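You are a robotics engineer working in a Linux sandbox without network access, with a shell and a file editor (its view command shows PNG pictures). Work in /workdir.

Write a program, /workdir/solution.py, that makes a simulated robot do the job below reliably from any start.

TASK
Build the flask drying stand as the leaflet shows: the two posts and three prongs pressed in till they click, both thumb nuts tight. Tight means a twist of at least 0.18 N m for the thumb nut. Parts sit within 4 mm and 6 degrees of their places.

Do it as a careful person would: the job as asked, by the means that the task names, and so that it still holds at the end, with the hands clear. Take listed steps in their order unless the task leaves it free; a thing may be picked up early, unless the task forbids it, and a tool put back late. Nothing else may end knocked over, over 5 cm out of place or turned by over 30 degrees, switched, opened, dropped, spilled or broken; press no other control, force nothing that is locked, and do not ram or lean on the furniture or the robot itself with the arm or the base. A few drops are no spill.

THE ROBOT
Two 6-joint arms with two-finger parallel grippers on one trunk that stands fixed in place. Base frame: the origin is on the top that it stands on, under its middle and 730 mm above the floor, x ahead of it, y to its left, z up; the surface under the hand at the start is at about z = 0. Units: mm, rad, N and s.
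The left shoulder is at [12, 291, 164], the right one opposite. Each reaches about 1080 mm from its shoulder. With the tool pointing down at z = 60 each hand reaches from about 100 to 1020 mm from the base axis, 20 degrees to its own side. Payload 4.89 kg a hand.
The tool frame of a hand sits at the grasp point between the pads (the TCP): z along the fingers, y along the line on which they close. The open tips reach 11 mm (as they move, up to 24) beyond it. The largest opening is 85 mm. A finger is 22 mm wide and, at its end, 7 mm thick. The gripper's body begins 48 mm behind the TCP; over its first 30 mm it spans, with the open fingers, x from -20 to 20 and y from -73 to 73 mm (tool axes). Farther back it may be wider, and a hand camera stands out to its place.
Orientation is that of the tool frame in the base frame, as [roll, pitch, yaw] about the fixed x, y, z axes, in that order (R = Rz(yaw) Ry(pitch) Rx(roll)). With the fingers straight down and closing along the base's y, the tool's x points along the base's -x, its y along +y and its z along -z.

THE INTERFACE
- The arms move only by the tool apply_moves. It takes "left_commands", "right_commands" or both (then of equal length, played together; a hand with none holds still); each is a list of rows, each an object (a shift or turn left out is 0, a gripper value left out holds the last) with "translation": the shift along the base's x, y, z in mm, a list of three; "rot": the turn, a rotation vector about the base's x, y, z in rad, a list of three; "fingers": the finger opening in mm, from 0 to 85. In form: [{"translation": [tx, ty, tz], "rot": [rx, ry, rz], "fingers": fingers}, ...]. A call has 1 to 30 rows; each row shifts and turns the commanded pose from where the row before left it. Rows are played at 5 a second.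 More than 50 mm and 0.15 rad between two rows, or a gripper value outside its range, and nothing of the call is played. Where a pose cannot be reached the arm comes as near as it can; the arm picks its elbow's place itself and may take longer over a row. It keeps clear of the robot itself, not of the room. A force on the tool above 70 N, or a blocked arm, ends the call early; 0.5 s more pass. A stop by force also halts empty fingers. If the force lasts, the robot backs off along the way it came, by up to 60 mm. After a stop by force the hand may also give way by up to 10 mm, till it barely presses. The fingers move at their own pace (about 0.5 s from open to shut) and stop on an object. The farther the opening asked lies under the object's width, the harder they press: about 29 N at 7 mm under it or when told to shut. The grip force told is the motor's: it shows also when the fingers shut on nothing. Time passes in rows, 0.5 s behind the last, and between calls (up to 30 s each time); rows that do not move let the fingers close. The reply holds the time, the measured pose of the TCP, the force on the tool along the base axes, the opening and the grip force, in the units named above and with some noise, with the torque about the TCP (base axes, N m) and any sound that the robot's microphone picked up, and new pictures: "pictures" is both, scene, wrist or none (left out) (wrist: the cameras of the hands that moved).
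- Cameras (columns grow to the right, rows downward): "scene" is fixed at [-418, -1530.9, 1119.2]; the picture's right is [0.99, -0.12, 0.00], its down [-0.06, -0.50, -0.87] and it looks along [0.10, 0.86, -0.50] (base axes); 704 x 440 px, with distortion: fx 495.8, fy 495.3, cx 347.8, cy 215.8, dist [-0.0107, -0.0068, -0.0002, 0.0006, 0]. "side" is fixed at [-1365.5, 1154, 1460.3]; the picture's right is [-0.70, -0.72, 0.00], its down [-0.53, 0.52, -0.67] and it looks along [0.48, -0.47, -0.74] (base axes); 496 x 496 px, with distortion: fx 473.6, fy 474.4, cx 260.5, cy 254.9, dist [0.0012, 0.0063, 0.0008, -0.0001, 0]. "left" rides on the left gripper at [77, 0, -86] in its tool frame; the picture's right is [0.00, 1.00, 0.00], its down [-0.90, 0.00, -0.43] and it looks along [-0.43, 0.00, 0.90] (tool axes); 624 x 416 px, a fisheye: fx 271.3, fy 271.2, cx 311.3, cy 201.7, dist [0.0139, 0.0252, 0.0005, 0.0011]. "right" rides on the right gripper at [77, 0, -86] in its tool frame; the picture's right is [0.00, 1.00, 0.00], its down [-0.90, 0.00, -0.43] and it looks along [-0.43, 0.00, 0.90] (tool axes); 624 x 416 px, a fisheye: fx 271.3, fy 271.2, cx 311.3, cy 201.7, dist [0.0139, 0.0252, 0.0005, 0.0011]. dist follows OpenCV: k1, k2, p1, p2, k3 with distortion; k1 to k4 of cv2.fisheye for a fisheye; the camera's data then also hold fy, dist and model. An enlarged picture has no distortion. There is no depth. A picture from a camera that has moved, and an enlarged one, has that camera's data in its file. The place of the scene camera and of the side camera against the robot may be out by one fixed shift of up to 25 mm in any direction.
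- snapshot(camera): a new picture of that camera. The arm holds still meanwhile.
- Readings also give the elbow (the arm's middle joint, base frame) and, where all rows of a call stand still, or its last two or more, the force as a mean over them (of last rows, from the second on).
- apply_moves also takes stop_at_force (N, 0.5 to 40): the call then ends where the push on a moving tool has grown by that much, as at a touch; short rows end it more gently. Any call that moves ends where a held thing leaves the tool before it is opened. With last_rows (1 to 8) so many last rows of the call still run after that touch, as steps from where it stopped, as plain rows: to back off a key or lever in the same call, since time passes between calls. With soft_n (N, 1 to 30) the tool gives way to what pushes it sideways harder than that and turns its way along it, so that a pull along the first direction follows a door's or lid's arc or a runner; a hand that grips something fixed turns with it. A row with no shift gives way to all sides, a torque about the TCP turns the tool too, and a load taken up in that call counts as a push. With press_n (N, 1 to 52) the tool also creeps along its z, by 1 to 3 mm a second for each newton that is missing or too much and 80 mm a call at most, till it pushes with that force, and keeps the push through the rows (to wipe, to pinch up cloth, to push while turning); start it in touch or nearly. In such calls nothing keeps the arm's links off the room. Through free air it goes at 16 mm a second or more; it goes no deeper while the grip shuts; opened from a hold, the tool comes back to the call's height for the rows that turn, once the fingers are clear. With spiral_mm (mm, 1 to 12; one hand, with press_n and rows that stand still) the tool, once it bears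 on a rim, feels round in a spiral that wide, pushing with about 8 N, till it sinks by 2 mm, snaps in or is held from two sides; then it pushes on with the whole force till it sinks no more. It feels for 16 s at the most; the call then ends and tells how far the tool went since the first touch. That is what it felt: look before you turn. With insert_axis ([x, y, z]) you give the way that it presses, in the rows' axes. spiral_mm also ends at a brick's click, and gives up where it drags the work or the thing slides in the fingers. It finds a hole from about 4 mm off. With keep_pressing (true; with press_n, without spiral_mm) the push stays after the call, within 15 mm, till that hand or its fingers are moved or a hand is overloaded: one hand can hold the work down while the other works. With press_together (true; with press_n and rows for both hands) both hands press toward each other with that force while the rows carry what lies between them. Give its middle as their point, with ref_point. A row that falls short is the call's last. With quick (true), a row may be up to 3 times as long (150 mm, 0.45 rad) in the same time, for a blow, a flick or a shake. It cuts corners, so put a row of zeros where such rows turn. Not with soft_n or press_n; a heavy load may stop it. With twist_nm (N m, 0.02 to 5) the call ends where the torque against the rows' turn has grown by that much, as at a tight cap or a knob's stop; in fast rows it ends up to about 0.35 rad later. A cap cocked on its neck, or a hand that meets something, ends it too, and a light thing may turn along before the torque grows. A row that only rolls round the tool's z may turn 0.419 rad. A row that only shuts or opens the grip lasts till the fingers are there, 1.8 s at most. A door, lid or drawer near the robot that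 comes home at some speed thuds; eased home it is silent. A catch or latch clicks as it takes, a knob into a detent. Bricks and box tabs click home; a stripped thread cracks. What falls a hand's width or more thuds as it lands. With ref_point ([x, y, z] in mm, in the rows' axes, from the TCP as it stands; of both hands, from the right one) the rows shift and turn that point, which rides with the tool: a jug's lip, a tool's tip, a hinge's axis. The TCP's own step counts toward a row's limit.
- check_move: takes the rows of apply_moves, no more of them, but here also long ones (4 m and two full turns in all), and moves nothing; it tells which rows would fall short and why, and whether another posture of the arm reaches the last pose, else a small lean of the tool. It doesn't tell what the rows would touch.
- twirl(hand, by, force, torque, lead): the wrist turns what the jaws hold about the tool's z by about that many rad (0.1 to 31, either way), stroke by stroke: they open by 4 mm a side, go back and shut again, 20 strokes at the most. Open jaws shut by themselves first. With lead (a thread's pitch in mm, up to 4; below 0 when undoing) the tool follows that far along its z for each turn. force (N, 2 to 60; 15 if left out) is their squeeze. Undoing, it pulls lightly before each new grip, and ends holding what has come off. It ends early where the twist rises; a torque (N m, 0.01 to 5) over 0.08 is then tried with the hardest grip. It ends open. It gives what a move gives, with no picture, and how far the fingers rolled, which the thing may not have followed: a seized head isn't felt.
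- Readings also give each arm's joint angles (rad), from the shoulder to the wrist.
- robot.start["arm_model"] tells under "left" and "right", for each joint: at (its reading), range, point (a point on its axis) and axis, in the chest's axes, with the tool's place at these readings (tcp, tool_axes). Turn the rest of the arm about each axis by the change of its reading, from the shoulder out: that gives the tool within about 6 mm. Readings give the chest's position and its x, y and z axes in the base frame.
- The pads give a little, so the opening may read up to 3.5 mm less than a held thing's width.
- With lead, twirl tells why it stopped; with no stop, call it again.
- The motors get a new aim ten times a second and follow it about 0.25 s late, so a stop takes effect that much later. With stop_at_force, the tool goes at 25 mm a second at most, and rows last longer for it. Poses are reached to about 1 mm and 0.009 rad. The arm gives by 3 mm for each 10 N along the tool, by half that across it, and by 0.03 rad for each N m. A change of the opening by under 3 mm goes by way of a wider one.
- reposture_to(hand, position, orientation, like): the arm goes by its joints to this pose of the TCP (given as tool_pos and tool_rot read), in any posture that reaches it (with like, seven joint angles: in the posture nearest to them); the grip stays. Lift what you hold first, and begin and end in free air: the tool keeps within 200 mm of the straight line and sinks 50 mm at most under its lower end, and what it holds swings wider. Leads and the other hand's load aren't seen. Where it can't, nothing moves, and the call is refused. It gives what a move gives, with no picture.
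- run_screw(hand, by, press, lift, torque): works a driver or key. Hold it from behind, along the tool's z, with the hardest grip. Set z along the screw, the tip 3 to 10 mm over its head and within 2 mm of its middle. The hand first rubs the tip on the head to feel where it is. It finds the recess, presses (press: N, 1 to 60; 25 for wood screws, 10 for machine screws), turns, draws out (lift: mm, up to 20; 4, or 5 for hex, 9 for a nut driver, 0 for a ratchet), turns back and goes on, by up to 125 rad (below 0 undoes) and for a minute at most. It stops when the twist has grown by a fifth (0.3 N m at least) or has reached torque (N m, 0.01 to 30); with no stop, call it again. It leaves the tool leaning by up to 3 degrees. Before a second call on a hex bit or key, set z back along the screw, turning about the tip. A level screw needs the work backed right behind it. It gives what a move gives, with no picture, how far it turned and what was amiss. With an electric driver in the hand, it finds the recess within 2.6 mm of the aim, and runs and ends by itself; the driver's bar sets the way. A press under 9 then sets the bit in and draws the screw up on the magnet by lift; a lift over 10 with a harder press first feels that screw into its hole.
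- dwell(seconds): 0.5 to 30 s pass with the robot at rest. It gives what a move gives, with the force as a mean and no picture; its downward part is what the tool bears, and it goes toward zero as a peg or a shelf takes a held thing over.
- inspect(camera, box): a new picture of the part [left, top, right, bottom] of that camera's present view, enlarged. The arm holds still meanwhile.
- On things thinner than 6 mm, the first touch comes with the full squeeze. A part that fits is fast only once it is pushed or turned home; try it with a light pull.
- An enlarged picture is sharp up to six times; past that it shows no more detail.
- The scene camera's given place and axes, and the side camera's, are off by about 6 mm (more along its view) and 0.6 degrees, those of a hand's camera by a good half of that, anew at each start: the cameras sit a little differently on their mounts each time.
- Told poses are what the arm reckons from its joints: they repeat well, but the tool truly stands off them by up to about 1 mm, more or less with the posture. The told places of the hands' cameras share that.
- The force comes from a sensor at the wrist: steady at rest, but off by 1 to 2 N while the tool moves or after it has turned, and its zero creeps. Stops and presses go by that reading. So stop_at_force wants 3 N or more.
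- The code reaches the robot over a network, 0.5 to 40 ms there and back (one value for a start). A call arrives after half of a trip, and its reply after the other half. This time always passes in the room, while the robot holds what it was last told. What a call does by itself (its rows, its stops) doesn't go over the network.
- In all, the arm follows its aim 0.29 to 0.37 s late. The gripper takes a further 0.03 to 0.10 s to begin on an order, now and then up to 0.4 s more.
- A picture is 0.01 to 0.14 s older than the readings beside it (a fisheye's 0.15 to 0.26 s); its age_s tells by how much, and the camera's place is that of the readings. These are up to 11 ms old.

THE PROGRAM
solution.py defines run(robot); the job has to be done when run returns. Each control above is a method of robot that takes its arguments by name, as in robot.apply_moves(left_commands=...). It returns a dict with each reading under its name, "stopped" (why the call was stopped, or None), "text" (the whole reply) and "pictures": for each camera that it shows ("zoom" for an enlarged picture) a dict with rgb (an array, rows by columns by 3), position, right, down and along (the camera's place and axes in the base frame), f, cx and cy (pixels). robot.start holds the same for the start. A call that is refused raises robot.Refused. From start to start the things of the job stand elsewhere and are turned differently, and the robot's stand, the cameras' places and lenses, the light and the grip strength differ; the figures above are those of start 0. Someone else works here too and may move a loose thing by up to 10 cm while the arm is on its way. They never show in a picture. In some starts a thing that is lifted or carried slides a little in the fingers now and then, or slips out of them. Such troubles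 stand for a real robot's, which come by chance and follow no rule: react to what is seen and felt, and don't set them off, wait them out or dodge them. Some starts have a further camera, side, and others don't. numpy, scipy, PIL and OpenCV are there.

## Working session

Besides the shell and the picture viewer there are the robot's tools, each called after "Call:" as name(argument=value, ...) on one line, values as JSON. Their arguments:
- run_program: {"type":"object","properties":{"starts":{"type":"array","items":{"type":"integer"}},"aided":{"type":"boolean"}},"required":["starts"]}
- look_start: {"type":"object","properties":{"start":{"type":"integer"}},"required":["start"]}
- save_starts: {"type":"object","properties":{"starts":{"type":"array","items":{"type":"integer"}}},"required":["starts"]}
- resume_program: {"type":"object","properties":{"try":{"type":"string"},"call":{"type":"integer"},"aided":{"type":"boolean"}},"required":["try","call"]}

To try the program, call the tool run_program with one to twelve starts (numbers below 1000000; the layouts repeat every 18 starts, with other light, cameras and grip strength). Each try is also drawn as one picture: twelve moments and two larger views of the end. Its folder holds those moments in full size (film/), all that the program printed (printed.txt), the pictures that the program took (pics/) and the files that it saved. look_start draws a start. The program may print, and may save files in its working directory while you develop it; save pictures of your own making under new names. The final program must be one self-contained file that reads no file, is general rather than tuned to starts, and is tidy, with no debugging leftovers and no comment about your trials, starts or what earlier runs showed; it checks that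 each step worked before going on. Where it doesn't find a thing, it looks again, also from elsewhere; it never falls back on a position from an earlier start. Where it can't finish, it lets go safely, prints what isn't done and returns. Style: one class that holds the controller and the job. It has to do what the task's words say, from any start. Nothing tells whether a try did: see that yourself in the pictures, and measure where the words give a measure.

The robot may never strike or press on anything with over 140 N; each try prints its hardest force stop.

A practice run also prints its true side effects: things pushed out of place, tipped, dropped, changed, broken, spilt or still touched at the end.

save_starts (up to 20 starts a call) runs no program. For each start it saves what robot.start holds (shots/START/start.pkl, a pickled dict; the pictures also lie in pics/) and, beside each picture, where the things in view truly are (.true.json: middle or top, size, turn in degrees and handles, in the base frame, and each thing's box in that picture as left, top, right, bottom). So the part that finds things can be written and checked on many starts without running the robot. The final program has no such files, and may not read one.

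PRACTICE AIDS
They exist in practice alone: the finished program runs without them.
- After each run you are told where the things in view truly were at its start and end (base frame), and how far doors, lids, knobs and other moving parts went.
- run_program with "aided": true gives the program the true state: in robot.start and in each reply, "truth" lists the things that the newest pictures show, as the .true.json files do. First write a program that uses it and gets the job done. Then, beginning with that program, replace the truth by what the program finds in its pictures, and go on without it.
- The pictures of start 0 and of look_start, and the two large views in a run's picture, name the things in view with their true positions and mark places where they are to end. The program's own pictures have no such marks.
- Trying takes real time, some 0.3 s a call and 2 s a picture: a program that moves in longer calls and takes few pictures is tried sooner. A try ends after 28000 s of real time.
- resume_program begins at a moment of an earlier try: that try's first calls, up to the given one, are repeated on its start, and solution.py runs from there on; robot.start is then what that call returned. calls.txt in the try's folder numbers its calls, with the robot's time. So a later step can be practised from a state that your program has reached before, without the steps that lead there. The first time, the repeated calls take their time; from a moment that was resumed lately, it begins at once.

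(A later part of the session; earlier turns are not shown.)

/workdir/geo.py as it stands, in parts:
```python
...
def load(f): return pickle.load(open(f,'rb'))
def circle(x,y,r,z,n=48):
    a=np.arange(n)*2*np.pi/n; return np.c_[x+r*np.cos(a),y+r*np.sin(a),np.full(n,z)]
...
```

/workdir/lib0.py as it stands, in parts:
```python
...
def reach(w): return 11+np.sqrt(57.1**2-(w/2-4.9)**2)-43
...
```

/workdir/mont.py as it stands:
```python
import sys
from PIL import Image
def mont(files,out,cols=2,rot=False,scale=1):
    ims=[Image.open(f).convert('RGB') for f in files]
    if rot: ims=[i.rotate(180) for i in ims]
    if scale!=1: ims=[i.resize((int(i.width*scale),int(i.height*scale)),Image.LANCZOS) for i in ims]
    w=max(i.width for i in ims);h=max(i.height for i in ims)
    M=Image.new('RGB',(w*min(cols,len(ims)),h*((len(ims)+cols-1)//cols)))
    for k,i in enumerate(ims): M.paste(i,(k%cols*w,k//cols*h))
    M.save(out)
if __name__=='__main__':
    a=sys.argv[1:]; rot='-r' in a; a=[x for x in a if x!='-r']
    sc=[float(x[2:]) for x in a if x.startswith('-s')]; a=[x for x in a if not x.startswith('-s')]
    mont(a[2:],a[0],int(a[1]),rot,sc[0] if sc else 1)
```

View /workdir/v/a.png

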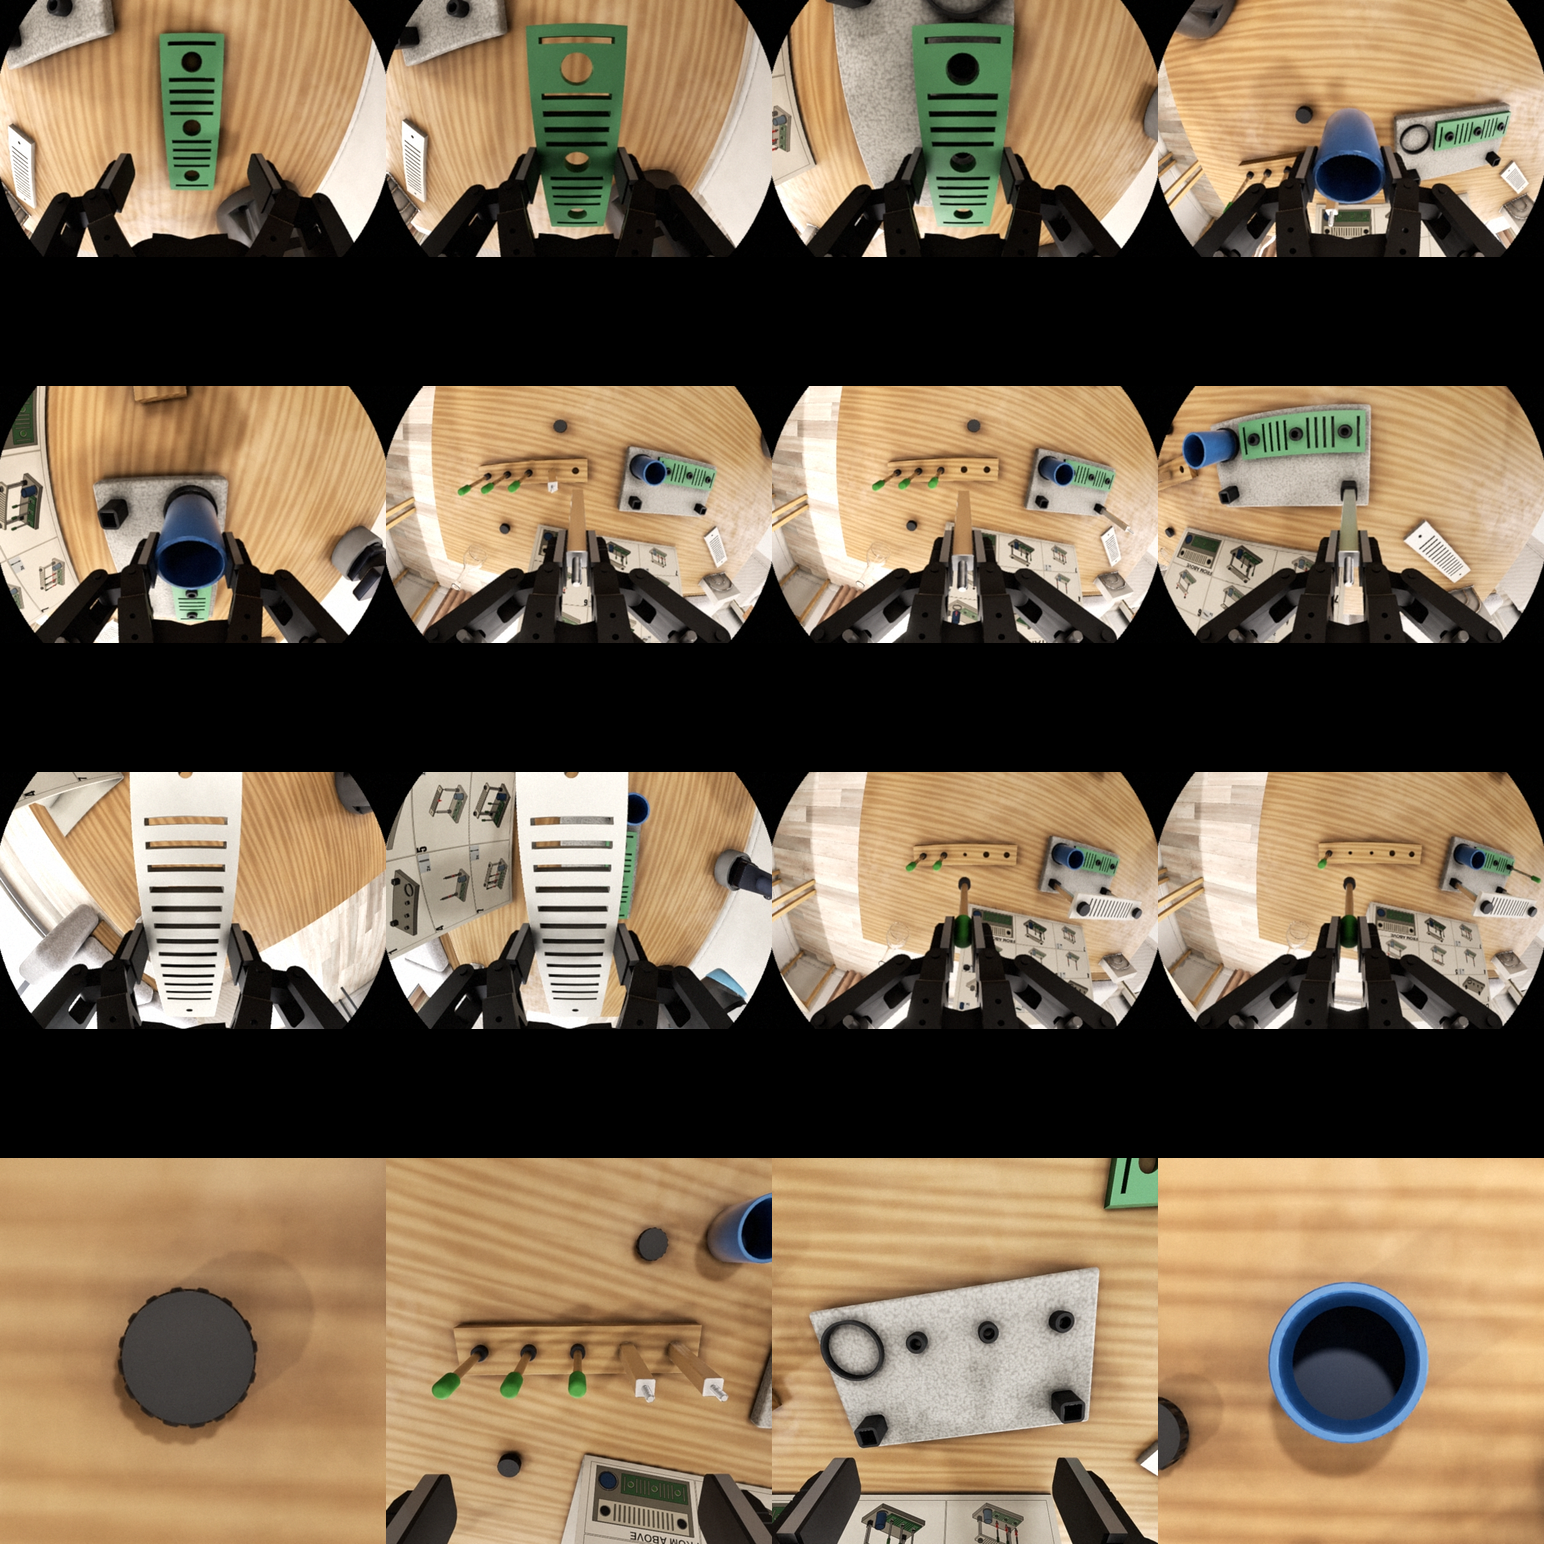

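```bash
mkdir -p /workdir/src; cd /workdir; cat > src/a_geom.py <<'E'
"""Builds the flask drying stand with two arms and their hand cameras.

Order of the leaflet: grid, cup, two posts, shelf, two thumb nuts, three prongs.
Each part is found in a picture, gripped, measured in the hand, felt into its
place and checked there. Lengths are mm, angles rad, poses 4 x 4 matrices.
"""
from itertools import product
from types import SimpleNamespace

import cv2
import numpy as np
from scipy.ndimage import map_coordinates
from scipy.spatial.transform import Rotation

# ---------------------------------------------------------------- geometry

UP = np.array([0.0, 0.0, 1.0])
DOWN = np.diag([-1.0, 1.0, -1.0, 1.0])


def shift(x=0.0, y=0.0, z=0.0):
    pose = np.eye(4)
    pose[:3, 3] = x, y, z
    return pose


def turn(x=0.0, y=0.0, z=0.0):
    pose = np.eye(4)
    pose[:3, :3] = cv2.Rodrigues(np.array([x, y, z], float))[0]
    return pose


def inverse(pose):
    return np.linalg.inv(pose)


def carry(pose, points):
    """Points of a pose's own frame in the frame that the pose is given in."""
    points = np.asarray(points, float)
    if pose.ndim == 2:
        return points @ pose[:3, :3].T + pose[:3, 3]
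    return points @ pose[:, :3, :3].transpose(0, 2, 1) + pose[:, None, :3, 3]


def rotation_between(start, end):
    return Rotation.from_matrix(end[:3, :3] @ start[:3, :3].T).as_rotvec()


def length(vectors):
    return np.linalg.norm(vectors, axis=-1)


def unit(vectors):
    return vectors / (length(vectors)[..., None] + 1e-12)


def straight(start, end, step=12.0):
    """Poses along a straight move, both ends included."""
    travel, twist = end[:3, 3] - start[:3, 3], rotation_between(start, end)
    count = max(1, int(np.ceil(max(length(travel), 330 * length(twist)) / step)))
    share = np.linspace(0, 1, count + 1)[:, None]
    poses = np.tile(start, (count + 1, 1, 1))
    poses[:, :3, :3] = Rotation.from_rotvec(share * twist).as_matrix() @ start[:3, :3]
    poses[:, :3, 3] += share * travel
    return poses


def block(x, y, low, high, half_x, half_y=None, corner=0.0):
    """An upright prism with rounded corners; round if only one half width is given."""
    if half_y is None:
        half_y = corner = half_x
    return x, y, low, high, half_x, half_y, corner


def rim(x, y, z, half_x, half_y=None, corner=0.0):
    """Points round a level rounded rectangle or circle."""
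    if half_y is None:
        half_y = corner = half_x
    angle = (np.arange(48) // 12 + np.arange(48) % 12 / 11) * np.pi / 2
    side = np.repeat([[1, 1], [-1, 1], [-1, -1], [1, -1]], 12, axis=0)
    flat = side * [half_x - corner, half_y - corner] + corner * np.c_[np.cos(angle), np.sin(angle)]
    return np.c_[np.unique((flat + [x, y]).round(6), axis=0), np.full(len(np.unique((flat + [x, y]).round(6), axis=0)), z)]


def distance_to_blocks(points, pose, blocks):
    """Distance from each point to the nearest of a thing's blocks (below 0 inside)."""
    x, y, low, high, half_x, half_y, corner = np.array(blocks, float).T
    local = carry(inverse(pose), points.reshape(-1, 3))
    out_x = abs(local[:, :1] - x) - half_x + corner
    out_y = abs(local[:, 1:2] - y) - half_y + corner
    out_z = abs(local[:, 2:] - (low + high) / 2) - (high - low) / 2
    flat = np.hypot(np.maximum(out_x, 0), np.maximum(out_y, 0)) - corner
    distance = np.hypot(np.maximum(flat, 0), np.maximum(out_z, 0))
    return distance.min(axis=1).reshape(points.shape[:-1])


# ---------------------------------------------------------------- the robot's shape

HANDS = ('left', 'right')
MIRROR = {'left': np.array([1.0, -1.0, 1.0]), 'right': np.ones(3)}
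SHOULDER = np.array([60.0, -420.0, 164.0])
UPPER_ARM, FOREARM, WRIST_OFFSET, WRIST_LINK, HAND_LENGTH = 425.0, 392.0, 134.0, 100.0, 242.0
JOINT_LOW = np.array([-2.9, -1.6, 0.2, -1.1, 0.35, -2.98])
JOINT_HIGH = np.array([2.9, 1.9, 2.82, 4.7, 2.8, 2.98])
ARM_RADII = np.array([76, 62, 62, 58, 60] + [52] * 9 + [60] * 3 + [46] * 8 + [44] * 4, float)
PEDESTAL, UPPER_PARTS, FOREARM_PARTS, WRIST_PARTS = 3, 14, slice(17, 24), 25
MAST = np.array([[0, 0, 20, 52], [15, 0, 95, 42], [-45, 0, 110, 36]]
                + [[20 - 0.19 * z, 0, z, 26] for z in range(130, 1000, 25)], float)


def finger_reach(gap):
    """How far the finger tips stand beyond the TCP at this opening."""
    return np.sqrt(57.1 ** 2 - (gap / 2 - 4.9) ** 2) - 32


def hand_spheres(gap):
    """The hand as spheres (x, y, z, radius) in the tool frame."""
    tip, half = finger_reach(gap), gap / 2
    spheres = [[0, 0, z, 43] for z in (-255, -215, -180, -145, -112)]
    spheres += [[-46, 0, -105, 24], [50, 0, -112, 14], [85, 0, -103, 22]]
    for side in (-1, 1):
        spheres += [[0, side * 24, -72, 27], [0, side * (58 + 0.12 * gap), -72, 17],
                    [0, side * (half + 24), tip - 52, 16], [0, side * (half + 9), tip - 47, 13],
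                    [0, side * (41 + 0.31 * gap), tip / 2 - 62, 16]]
        spheres += [[x, side * (half + out), tip - back, radius] for x in (-6, 6)
                    for out, back, radius in ((4, 5.5, 5.5), (5, 14, 6.5), (7, 23, 7.5), (8, 33, 8))]
    return np.array(spheres, float)


def forward(hand, joints):
    """Tool poses and the middles of the arm's spheres for rows of six joint angles."""
    q = np.atleast_2d(joints).T[:, :, None]
    out = np.hstack([np.cos(q[0]), np.sin(q[0]), 0 * q[0]])
    across = np.cross(UP, out)
    shoulder = SHOULDER + 0 * out
    elbow = shoulder + UPPER_ARM * (out * np.sin(q[1]) + UP * np.cos(q[1]))
    cuff = elbow + FOREARM * (out * np.sin(q[1] + q[2]) + UP * np.cos(q[1] + q[2]))
    pitch = q[1] + q[2] - q[3]
    back = UP * np.sin(pitch) - out * np.cos(pitch)
    knuckle = cuff + WRIST_OFFSET * across
    z = np.sin(q[4]) * np.cross(back, across) + np.cos(q[4]) * across
    x = np.cos(q[5]) * back + np.sin(q[5]) * np.cross(z, back)
    tcp = knuckle - WRIST_LINK * back + HAND_LENGTH * z
    middles = [shoulder + UP * rise for rise in (-134, -70, 10)]
    middles += [shoulder + across * offset for offset in (70, 145)]
    middles += [shoulder + 138 * across + t * (elbow - shoulder) for t in np.linspace(0.1, 0.9, 9)]
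    middles += [elbow + across * offset for offset in (145, 75, 7)]
    middles += [elbow + 7 * across + t * (cuff - elbow) for t in np.linspace(0.12, 0.9, 8)]
    middles += [cuff, cuff + 65 * across, knuckle + 8 * back, knuckle - 50 * back]
    mirror = MIRROR[hand]
    poses = np.tile(np.eye(4), (len(out), 1, 1))
    poses[:, :3] = np.stack([x * mirror, np.cross(z * mirror, x * mirror), z * mirror, tcp * mirror], axis=2)
    return poses, np.stack(middles, axis=1) * mirror


def joints_for(hand, poses):
    """Joint angles for tool poses, elbow up; NaN where a pose is out of reach."""
    poses = poses.reshape(-1, 4, 4)
    x, z, tcp = (poses[:, :3, column] * MIRROR[hand] for column in (0, 2, 3))
    wrist = tcp - HAND_LENGTH * z - SHOULDER
    with np.errstate(invalid='ignore'):
        swing = np.arctan2(wrist[:, 1], wrist[:, 0]) - np.arcsin(WRIST_OFFSET / length(wrist[:, :2]))
        out = np.c_[np.cos(swing), np.sin(swing), 0 * swing]
        across = np.cross(UP, out)
        back = unit(np.cross(across, z))
        knuckle = wrist + WRIST_LINK * back
        far, high = (knuckle * out).sum(axis=1), knuckle[:, 2]
        bend = np.arccos((far ** 2 + high ** 2 - UPPER_ARM ** 2 - FOREARM ** 2) / (2 * UPPER_ARM * FOREARM))
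        lean = np.arctan2(far, high) - np.arctan2(FOREARM * np.sin(bend), UPPER_ARM + FOREARM * np.cos(bend))
        pitch = np.arctan2(back[:, 2], -(back * out).sum(axis=1))
        joints = np.c_[swing, lean, bend, lean + bend - pitch, np.arccos((z * across).sum(axis=1)),
                       np.arctan2((x * np.cross(z, back)).sum(axis=1), (x * back).sum(axis=1))]
        joints[~((joints > JOINT_LOW) & (joints < JOINT_HIGH)).all(axis=1)] = np.nan
    return joints


def gaps_between(middles, radii, other_middles, other_radii):
    """For each posture, the least gap between two sets of spheres."""
    square = ((middles ** 2).sum(axis=-1)[..., None] + (other_middles ** 2).sum(axis=-1)[..., None, :]
              - 2 * middles @ np.swapaxes(other_middles, -1, -2))
    return (np.sqrt(np.maximum(square, 0)) - radii[:, None] - other_radii).min(axis=(1, 2))
E
cat > c4.py <<'E'
import pickle,re,numpy as np
exec(open('src/a_geom.py').read())
np.set_printoptions(suppress=True,precision=0,linewidth=200)
out=pickle.load(open('runs/012_start0/checks.pkl','rb'))
H=hand_spheres(85)
def sph(h,q):
    T,A=forward(h,q); return np.concatenate([A,carry(T,H[:,:3])],1),np.r_[ARM_RADII,H[:,3]],T
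L,R,_=sph('left',out[0][1])
def feat(Q):
    S,r,T=sph('right',np.array(Q)); n=len(ARM_RADII)
    return np.c_[gaps_between(S[:,WRIST_PARTS:],r[WRIST_PARTS:],S[:,:UPPER_PARTS],r[:UPPER_PARTS]),gaps_between(S[:,n+4:],r[n+4:],S[:,FOREARM_PARTS],r[FOREARM_PARTS]),gaps_between(S,r,L[0],R),gaps_between(S,r,MAST[:3,:3],MAST[:3,3]),gaps_between(S,r,MAST[3:,:3],MAST[3:,3])],T
ok=[];bad=[];BT=[]
for Q,ql,t in out:
    m=re.search(r'\(row (\d+): ([^;]*);',t); n=int(m.group(1)) if m else 31
    f,T=feat(Q); ok.append(f[:n].min(0))
    assert abs(np.nan_to_num(joints_for('right',T)-Q)).max()<1e-6
    if m: bad.append(f[n]); BT.append(T[n])
ok=np.array(ok);bad=np.array(bad)
print('ok pct',np.percentile(ok,[0,1,3,10],axis=0))
k=bad.argmin(1)
for i in range(5):
    if (k==i).any(): print(i,(k==i).sum(),np.percentile(bad[k==i,i],[0,10,50,90,97,100]))
for b,T in zip(bad,BT):
    if b.min()>22: print(b,T[:3,3],T[:3,2]*100,T[:3,0]*100)
E
python3 c4.py
```

```text
ok pct [[ 11.  44.   9. -32. -59.]
 [ 19.  61.  16. -13. -27.]
 [ 22.  72.  22.  15. -22.]
 [ 27.  91.  56.  62.   1.]]
0 159 [ 1. 13. 23. 34. 36. 37.]
2 75 [-63. -33.  -4.  14.  20.  21.]
3 9 [-41. -31. -21.  -5.   9.  15.]
4 87 [-64. -55. -31.  -6.   9.  17.]
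[ 23. 145. 455. 204. 129.] [ -25. -245.  265.] [-62. -17. -77.] [-74. -21.  64.]
[ 23. 118. 520. 187. 180.] [ 158. -313.  123.] [-63.  -5. -77.] [-77.  -6.  63.]
[ 25. 164. 488. 168. 140.] [  33. -232.  196.] [  -0.    0. -100.] [-85.  52.   0.]
[ 35. 152. 522. 128. 147.] [ -57. -246.   25.] [ 11.  -8. -99.] [ 79. -60.  13.]
[ 34. 179. 344. 268. 111.] [ 148. -614.   84.] [-11. -14. -98.] [-60. -78.  18.]
[ 35. 190. 453.  64.  68.] [  53. -179.   41.] [  -3.    4. -100.] [-62.  78.   5.]
[ 29. 184. 372. 267. 113.] [ 268. -504.   41.] [   0.    0. -100.] [-88. -47.  -0.]
[ 26. 175. 497. 170. 152.] [ 118. -209.  171.] [-16.   9. -98.] [-84.  51.  18.]
[ 25. 149. 484. 213. 126.] [  57. -240.  218.] [  -0.    0. -100.] [-29.  96.   0.]
[ 24.  98. 459. 179. 166.] [ 106. -287.  126.] [ -4. -45. -89.] [ -8. -89.  46.]
[ 30. 190. 504. 189. 172.] [ 273. -303.   25.] [  -0.    2. -100.] [   3. -100.   -2.]
[ 24. 152. 494. 202. 162.] [  74. -247.  224.] [  -0.    0. -100.] [-88.  48.   0.]
[ 25. 120. 335. 167.  91.] [ 178. -526.  210.] [   0.   -0. -100.] [  4. 100.  -0.]
[ 33. 187. 458.  96.  99.] [  73. -140.   70.] [ -7.  26. -96.] [ 27. -93. -27.]
[ 23. 144. 508. 192. 178.] [  90. -263.  238.] [  -0.    0. -100.] [-84.  54.   0.]
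[ 36. 174. 569. 182. 178.] [-114. -261.   84.] [ 10.  28. -96.] [33. 90. 30.]
[ 34. 167. 485. 118. 138.] [ 117. -197.   41.] [  -0.    0. -100.] [ 25. -97.  -0.]
[ 24. 172. 336. 249.  86.] [ 145. -590.   84.] [-16.  -9. -98.] [ 87.  46. -19.]
[ 27. 187. 389. 237.  74.] [ 280. -437.   41.] [   0.    0. -100.] [ 11. -99.  -0.]
[ 37. 182. 497. 296. 239.] [ 161. -648.   25.] [   0.   -0. -100.] [ 55. -84.   0.]
[ 37. 186. 482.  96.  92.] [ -10. -193.   70.] [ -7.  11. -99.] [-57.  81.  13.]
[ 23. 151. 530. 198. 164.] [ 185. -310.  196.] [-15.   6. -99.] [ 91. -38. -17.]
[ 36. 107. 478. 153. 153.] [ 237. -299.   41.] [ 39. -56. -73.] [ 42. -60.  68.]
[ 27. 169. 406. 266. 141.] [ 266. -394.  141.] [-24.  57. -79.] [ 30. -73. -62.]
[ 28. 183. 485.  92. 108.] [ -17. -207.   41.] [   9.    3. -100.] [-94. -33.  -9.]
[ 31. 179. 380. 256. 101.] [ 279. -480.   41.] [   0.    0. -100.] [ 90. -44.   0.]
[ 23. 172. 559. 183. 182.] [ -84. -275.  154.] [  -0.   -0. -100.] [-96. -29.   0.]
[ 25. 188. 414. 258. 141.] [ 290. -467.   25.] [   0.    0. -100.] [73. 69.  0.]
[ 26. 115. 515. 195. 202.] [ 120. -339.  255.] [ 25. -27. -93.] [-63.  68. -37.]
[ 34. 198. 476. 296. 256.] [ 174. -624.   25.] [ 34.  11. -93.] [-89. -29. -36.]
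[ 36. 189. 434.  57.  87.] [  66. -171.   25.] [  -0.    0. -100.] [-100.    1.    0.]
[ 22. 162. 450. 264. 199.] [ 222. -539.   25.] [-30. -22. -93.] [ 74.  56. -37.]
[ 33. 187. 488. 152. 175.] [ 161. -214.   41.] [  -0.    0. -100.] [-100.    8.    0.]
[ 25. 160. 486. 184. 145.] [  67. -235.  207.] [  -0.    0. -100.] [-85.  53.   0.]
[ 37. 180. 520. 168. 196.] [ 197. -230.   41.] [   0.    0. -100.] [72. 70.  0.]
[ 36. 171. 486. 195. 152.] [ 298. -320.   41.] [   7.    5. -100.] [-77. -63.  -8.]
[ 28.  96. 356. 292. 108.] [ 134. -547.  182.] [-20.  28. -94.] [-54.  77.  34.]
[ 28. 154. 416. 171.  53.] [ 233. -377.  224.] [   0.    0. -100.] [-19. -98.  -0.]
[ 30. 188. 448. 217. 139.] [ 299. -392.   25.] [   0.    0. -100.] [ 71. -71.  -0.]
[ 23. 159. 514. 296. 297.] [ 136. -614.  187.] [ 57.  41. -71.] [-58. -42. -70.]
[ 23. 135. 347. 258.  82.] [ 212. -449.  188.] [-26.  40. -88.] [ 47. -74. -48.]
[ 29. 187. 492. 131. 147.] [ 145. -213.   41.] [  -0.    0. -100.] [-93.  37.   0.]
[ 36. 189. 454.  86. 117.] [ 127. -181.   25.] [  -0.    0. -100.] [-86. -50.   0.]
[ 32. 187. 448. 296. 198.] [ 251. -570.   25.] [   0.    0. -100.] [100.   0.   0.]
[ 24. 177. 369. 243.  71.] [ 273. -461.   41.] [   0.    0. -100.] [-85. -52.  -0.]
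[ 36. 176. 443. 296. 203.] [ 275. -543.   25.] [   0.    0. -100.] [-98. -19.  -0.]
[ 27. 187. 395. 296. 129.] [ 226. -571.   41.] [   0.    0. -100.] [26. 97.  0.]
[ 23. 115. 363. 238. 173.] [ 144. -572.  210.] [   0.   -0. -100.] [-33.  94.  -0.]
[ 34. 187. 424. 296. 157.] [ 201. -602.   41.] [   0.    0. -100.] [-63. -78.  -0.]
[ 30. 161. 419. 191.  59.] [ 233. -350.  210.] [ -8.  14. -99.] [-50.  85.  17.]
[ 23. 134. 421. 107.  85.] [  11. -282.  140.] [-19. -65. -74.] [ 21.  70. -68.]
[ 29. 187. 454. 209. 112.] [ 276. -364.   41.] [   0.    0. -100.] [-57.  82.   0.]
[ 37. 162. 393. 296. 138.] [ 184. -552.   41.] [-25.   2. -97.] [ 96.  -9. -26.]
[ 25.  92. 465. 206. 210.] [ 110. -286.  196.] [-12. -32. -94.] [-33. -88.  34.]
[ 35. 171. 523. 186. 196.] [ 226. -237.   25.] [  -0.    0. -100.] [-88. -48.  -0.]
[ 33. 187. 489. 196. 146.] [ 271. -332.   41.] [   0.    0. -100.] [   0. -100.   -0.]
[ 29. 161. 483. 129. 155.] [ 128. -197.   25.] [  -0.   -2. -100.] [-17. -98.   2.]
[ 30. 167. 550. 186. 199.] [ 182. -264.  155.] [-26.  12. -96.] [-87.  39.  29.]
[ 28. 122. 473. 296. 234.] [ 127. -534.   70.] [-63.  24. -74.] [ 69. -26. -68.]
[ 34. 172. 481. 296. 211.] [ 213. -611.   25.] [   0.    0. -100.] [-96.  28.  -0.]
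[ 30. 183. 472.  82.  95.] [  -2. -195.   41.] [  9.   4. -99.] [-93. -36. -10.]
[ 32. 188. 482. 296. 219.] [ 182. -630.   25.] [   0.   -0. -100.] [-99. -16.  -0.]
[ 26. 164. 503. 170. 138.] [  -7. -243.  196.] [  -0.    0. -100.] [-98.  21.   0.]
[ 23. 164. 566. 166. 181.] [ -97. -253.   58.] [  -0.   -0. -100.] [ 31. -95.  -0.]
[ 29. 163. 326. 210.  50.] [ 194. -554.  196.] [   0.    0. -100.] [-95. -33.  -0.]
[ 28. 188. 447.  66.  95.] [  46. -183.   25.] [  -0.    0. -100.] [-97.  23.   0.]
[ 31. 187. 421. 226.  93.] [ 286. -403.   41.] [   0.    0. -100.] [51. 86.  0.]
[ 30. 156. 325. 197.  61.] [ 187. -547.  207.] [   0.   -0. -100.] [81. 59.  0.]
[ 24. 174. 494. 190. 176.] [ 129. -223.  140.] [  -0.    0. -100.] [ 69. -72.  -0.]
[ 23. 107. 539. 191. 199.] [ 152. -342.   41.] [-27. -52. -81.] [-38. -72.  58.]
[ 24. 137. 361. 252.  85.] [ 188. -474.   90.] [-40.  14. -91.] [ 86. -29. -42.]
[ 24. 160. 348. 276.  89.] [ 182. -549.   90.] [ -3.  16. -99.] [ 21. -96. -16.]
[ 26. 153. 530. 189. 203.] [ 194. -325.   70.] [ 15. -41. -90.] [-32.  84. -44.]
[ 25. 129. 528. 186. 199.] [  91. -272.  251.] [-26.   7. -96.] [-93.  26.  27.]
[ 24. 156. 539. 192. 182.] [ 188. -307.  207.] [   0.    0. -100.] [-69.  73.   0.]
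[ 28. 164. 430. 296. 187.] [ 259. -551.   25.] [   0.    0. -100.] [-81.  59.  -0.]
[ 24. 189. 444. 296. 199.] [ 257. -576.  112.] [ 43.  39. -81.] [60. 54. 59.]
[ 30. 187. 385. 296. 126.] [ 241. -554.   41.] [   0.    0. -100.] [-92. -39.  -0.]
[ 29. 168. 472. 296. 202.] [ 207. -610.   25.] [   0.    0. -100.] [-89.  46.  -0.]
[ 32. 181. 443. 273. 196.] [ 275. -528.   25.] [ -7. -10. -99.] [-59. -80.  12.]
[ 27. 116. 452. 296. 196.] [ 156. -522.  112.] [ -7.  60. -80.] [-9. 79. 60.]
[ 22. 135. 522. 177. 144.] [ 183. -323.  229.] [   0.    0. -100.] [100.   3.   0.]
[ 25. 167. 328. 222.  66.] [ 189. -566.  182.] [   0.   -0. -100.] [98. 21.  0.]
[ 36. 181. 442. 215. 112.] [ 291. -383.   41.] [   0.    0. -100.] [ 99. -13.   0.]
[ 32. 156. 496. 103. 121.] [  28. -234.   41.] [ 40.  -7. -91.] [-90.  16. -41.]
[ 36. 184. 478.  87. 103.] [  13. -210.   58.] [  -0.    0. -100.] [-99.  15.   0.]
[ 26. 128. 504. 190. 168.] [ 213. -456.   70.] [-26. -59. -76.] [ 30.  70. -65.]
[ 23. 111. 519. 236. 183.] [ -42. -299.  196.] [  2. -19. -98.] [ 11. -98.  19.]
[ 33. 190. 494. 149. 182.] [ 132. -224.   25.] [-22.   2. -97.] [ 97.  -7. -23.]
[ 28. 162. 324. 207.  37.] [ 199. -547.  196.] [   0.    0. -100.] [-93. -38.  -0.]
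[ 24. 179. 358. 270. 101.] [ 252. -519.   41.] [   0.    0. -100.] [ 71. -71.   0.]
```

```bash
cd /workdir; cat >> c4.py <<'E'
print('-----')
def f2(Q):
    S,r,T=sph('right',np.array(Q)); n=len(ARM_RADII)
    G=[slice(25,27),slice(27,29),slice(29,34),slice(34,None)]
    return np.c_[np.stack([gaps_between(S[:,g],r[g],S[:,:UPPER_PARTS],r[:UPPER_PARTS]) for g in G],1),np.array(Q)[:,2]*100]
ok=[];b2=[]
for Q,ql,t in out:
    m=re.search(r'\(row (\d+): ([^;]*);',t); n=int(m.group(1)) if m else 31
    f=f2(Q); ok.append(f[:n])
    if m: b2.append(f[n])
ok=np.vstack(ok); b2=np.array(b2)[k==0]
print(np.percentile(ok,[0,.1,.3,1,99,99.7,100],axis=0))
j=b2[:,:4].argmin(1)
for i in range(4):
    if (j==i).any(): print(i,(j==i).sum(),np.percentile(b2[j==i,i],[0,10,50,90,97,100]),np.percentile(b2[j==i,4],[0,10,50,90,100]))
E
python3 c4.py | sed -n '/-----/,$p'
```

```text
-----
[[ 37.  37.  44.  11.  37.]
 [ 42.  42.  57.  21.  75.]
 [ 48.  48.  64.  24.  93.]
 [ 67.  64.  79.  31. 111.]
 [323. 309. 409. 432. 270.]
 [329. 316. 412. 447. 275.]
 [342. 330. 418. 469. 278.]]
0 26 [24. 27. 33. 36. 37. 37.] [278. 278. 279. 280. 281.]
1 20 [22. 27. 32. 36. 37. 37.] [278. 278. 279. 280. 282.]
3 113 [ 1. 12. 21. 27. 29. 36.] [220. 234. 244. 269. 280.]
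```

```bash
cd /workdir; python3 mont.py -s0.62 v/a.png 4 runs/003_start0/{posttop,postfoot,prongtop,prongfoot,sq0,rd0,ring0,shelfhole,nut1,cup1,grid1,shelf1}.png; cat g1.py g2.py | head -70; python3 - <<'E'
import pickle
p=pickle.load(open('/workdir/runs/003_start0/nut1.pkl','rb')); print({k:v for k,v in p.items() if k!='rgb'})
d=pickle.load(open('/workdir/shots/0/start.pkl','rb')); print({k:v for k,v in d['pictures']['left'].items() if k!='rgb'}); print([k for k in d])
E
```

```text
from geo import *
D='runs/003_start0/'
pics=[load(D+f'base{k}.pkl') for k in range(12)]+[load(D+f'{n}{k}.pkl') for n in('sq','rd','ring') for k in(0,1)]
def model(g):
    F=[]
    for x in(g['sx0'],g['sx1']): F.append((np.r_[rsq(x,g['sy'],g['sa'],g['sa'],g['sr'],g['h']),rsq(x,g['sy'],g['sa'],g['sa'],g['sr'],g['sh'])],1,0))
    for x in(g['r0'],g['r1'],g['r2']): F.append((np.r_[circle(x,g['ry'],g['rr'],g['h']),circle(x,g['ry'],g['rr'],g['rh']-2),circle(x,g['ry'],g['rr']-1.3,g['rh'])],1,0))
    F.append((np.r_[circle(g['gx'],g['gy'],g['gr'],g['h']),circle(g['gx'],g['gy'],g['gr'],g['gh'])],1,0))
    F.append((np.r_[rsq(0,0,g['a'],g['b'],3,g['h']-0.5),rsq(0,0,g['a'],g['b'],3,g['z0'])],-1,1))
    return [(place(V,g['x'],g['y'],g['yaw']),p,c) for V,p,c in F]
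x0=dict(x=350,y=52,yaw=-82,h=22,sx0=-103,sx1=103,sy=44,sa=12,sr=4,sh=52,r0=-98,r1=-34,r2=30,ry=-36,rr=9.5,rh=40,gx=92,gy=-36,gr=31,gh=34,a=130,b=75,z0=1)
g,cal=fit(pics,model,x0,[gray,lambda a:(a[...,2]-a[...,0])/(a.mean(2)+30)*100],out='f')
from geo import *
import geo
D='runs/003_start0/'
pics=[load(D+f'base{k}.pkl') for k in range(12)]+[load(D+f'{n}{k}.pkl') for n in('sq','rd','ring') for k in(0,1)]
def model(g):
    F=[]
    for x in(-100,100): F.append((np.r_[rsq(x,45,g['sa'],g['sa'],g['sr'],g['h']),rsq(x,45,g['sa'],g['sa'],g['sr'],52)],1,0))
    for x in(-95,-30,35): F.append((np.r_[circle(x,-36,g['rr'],g['h']),circle(x,-36,g['rr'],g['rh']-g['ch']),circle(x,-36,g['rt'],g['rh'])],1,0))
    F.append((np.r_[circle(97,-36,g['gr'],g['h']),circle(97,-36,g['gr'],g['gh'])],1,0))
    return [(place(V,g['x'],g['y'],g['yaw']),p,c) for V,p,c in F]
x0=dict(x=349.6,y=51.8,yaw=-81.9,h=24,sa=11.2,sr=5,rr=9,rh=40,ch=2,rt=7.7,gr=28,gh=33)
for fs in (0.99,1.01,1):
    P=[dict(p,f=p['f']*fs) for p in pics]
    g,cal=fit(P,model,x0,[gray],cal0=np.array([-2.9,3.7,12.2,1.4,1.4,1.6]),searches=(5,3,2))
pics=[load(D+f'shelf{k}.pkl') for k in range(4)]+[load(D+'shelfhole.pkl')]
def model(g):
    F=[(np.r_[rsq(0,0,g['a'],g['b'],.5,10),rsq(0,0,g['a'],g['b'],.5,0)],-1,0)]
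    for x in(g['x0'],g['x1']): F.append((circle(x,g['hy'],g['r'],g['hz']),1,0))
    for k in range(13): F.append((rsq(g['s0']+(k-6)*g['sp'],0,g['sw'],g['sl'],.2,10),1,0))
    return [(place(V,g['x'],g['y'],g['yaw']),p,c) for V,p,c in F]
fit(pics,model,dict(x=514,y=389,yaw=-123,a=118,b=28,x0=-100,x1=100,hy=0,r=3.5,hz=9.5,s0=0,sp=12.5,sw=2,sl=20),[blue],cal0=cal,calsig=(.001,.001),out='s',searches=(8,5,3,2))
pics=[load(D+f'grid{k}.pkl') for k in range(3)]
green=lambda a:(a[...,1]-a[...,0])/(a.mean(2)+30)*100
def model(g):
    F=[(np.r_[rsq(0,0,g['a'],g['b'],.5,10),rsq(0,0,g['a'],g['b'],.5,0)],-1,0)]
    for x in(g['x0'],g['x1'],g['x2']): F.append((circle(x,g['hy'],g['r'],g['hz']),1,1))
    return [(place(V,g['x'],g['y'],g['yaw']),p,c) for V,p,c in F]
fit(pics,model,dict(x=181,y=263,yaw=-87,a=91,b=28,x0=-65,x1=0,x2=65,hy=0,r=10,hz=10),[green,lambda a:a[...,1]],cal0=cal,calsig=(.001,.001),out='g',searches=(8,5,3,2))
{'position': array([ 200.5, -236.9,  297.4]), 'right': array([ 4.0e-04,  1.0e+00, -2.8e-03]), 'down': array([9.100e-01, 7.000e-04, 4.146e-01]), 'along': array([ 0.4146, -0.0027, -0.91  ]), 'f': 2327.8, 'cx': 314.5, 'cy': 624.9, 'age_s': 0.232, 'tool': (array([ 276.3, -237.4,  209.3]), array([[-9.99871920e-01, -4.32827240e-04, -1.59986470e-02],
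       [-4.07294260e-04,  9.99998638e-01, -1.59917004e-03],
       [ 1.59993173e-02, -1.59244906e-03, -9.99870735e-01]])), 'hand': 'right', 'joints': [0.208, -0.581, 0.0, 2.321, 1.724, 1.569, 0.208], 'gap': 85.3}
{'position': array([476.4,  92.3, 359.9]), 'right': array([-1.0e-04,  1.0e+00, -1.4e-03]), 'down': array([9.031e-01, 7.000e-04, 4.295e-01]), 'along': array([ 0.4295, -0.0012, -0.9031]), 'f': 271.3, 'cx': 311.3, 'cy': 201.7, 'fy': 271.2, 'dist': array([0.0139, 0.0252, 0.0005, 0.0011]), 'model': 'fisheye', 'age_s': 0.217}
['stopped', 'text', 't', 'left_tool_pos', 'left_tool_rot', 'left_ft_force', 'left_wrist_torque', 'left_finger_gap', 'left_finger_force', 'left_joint angles', 'left_elbow', 'right_tool_pos', 'right_tool_rot', 'right_ft_force', 'right_wrist_torque', 'right_finger_gap', 'right_finger_force', 'right_joint angles', 'right_elbow', 'chest position', 'chest axes', 'pictures', 'arm_model']
```

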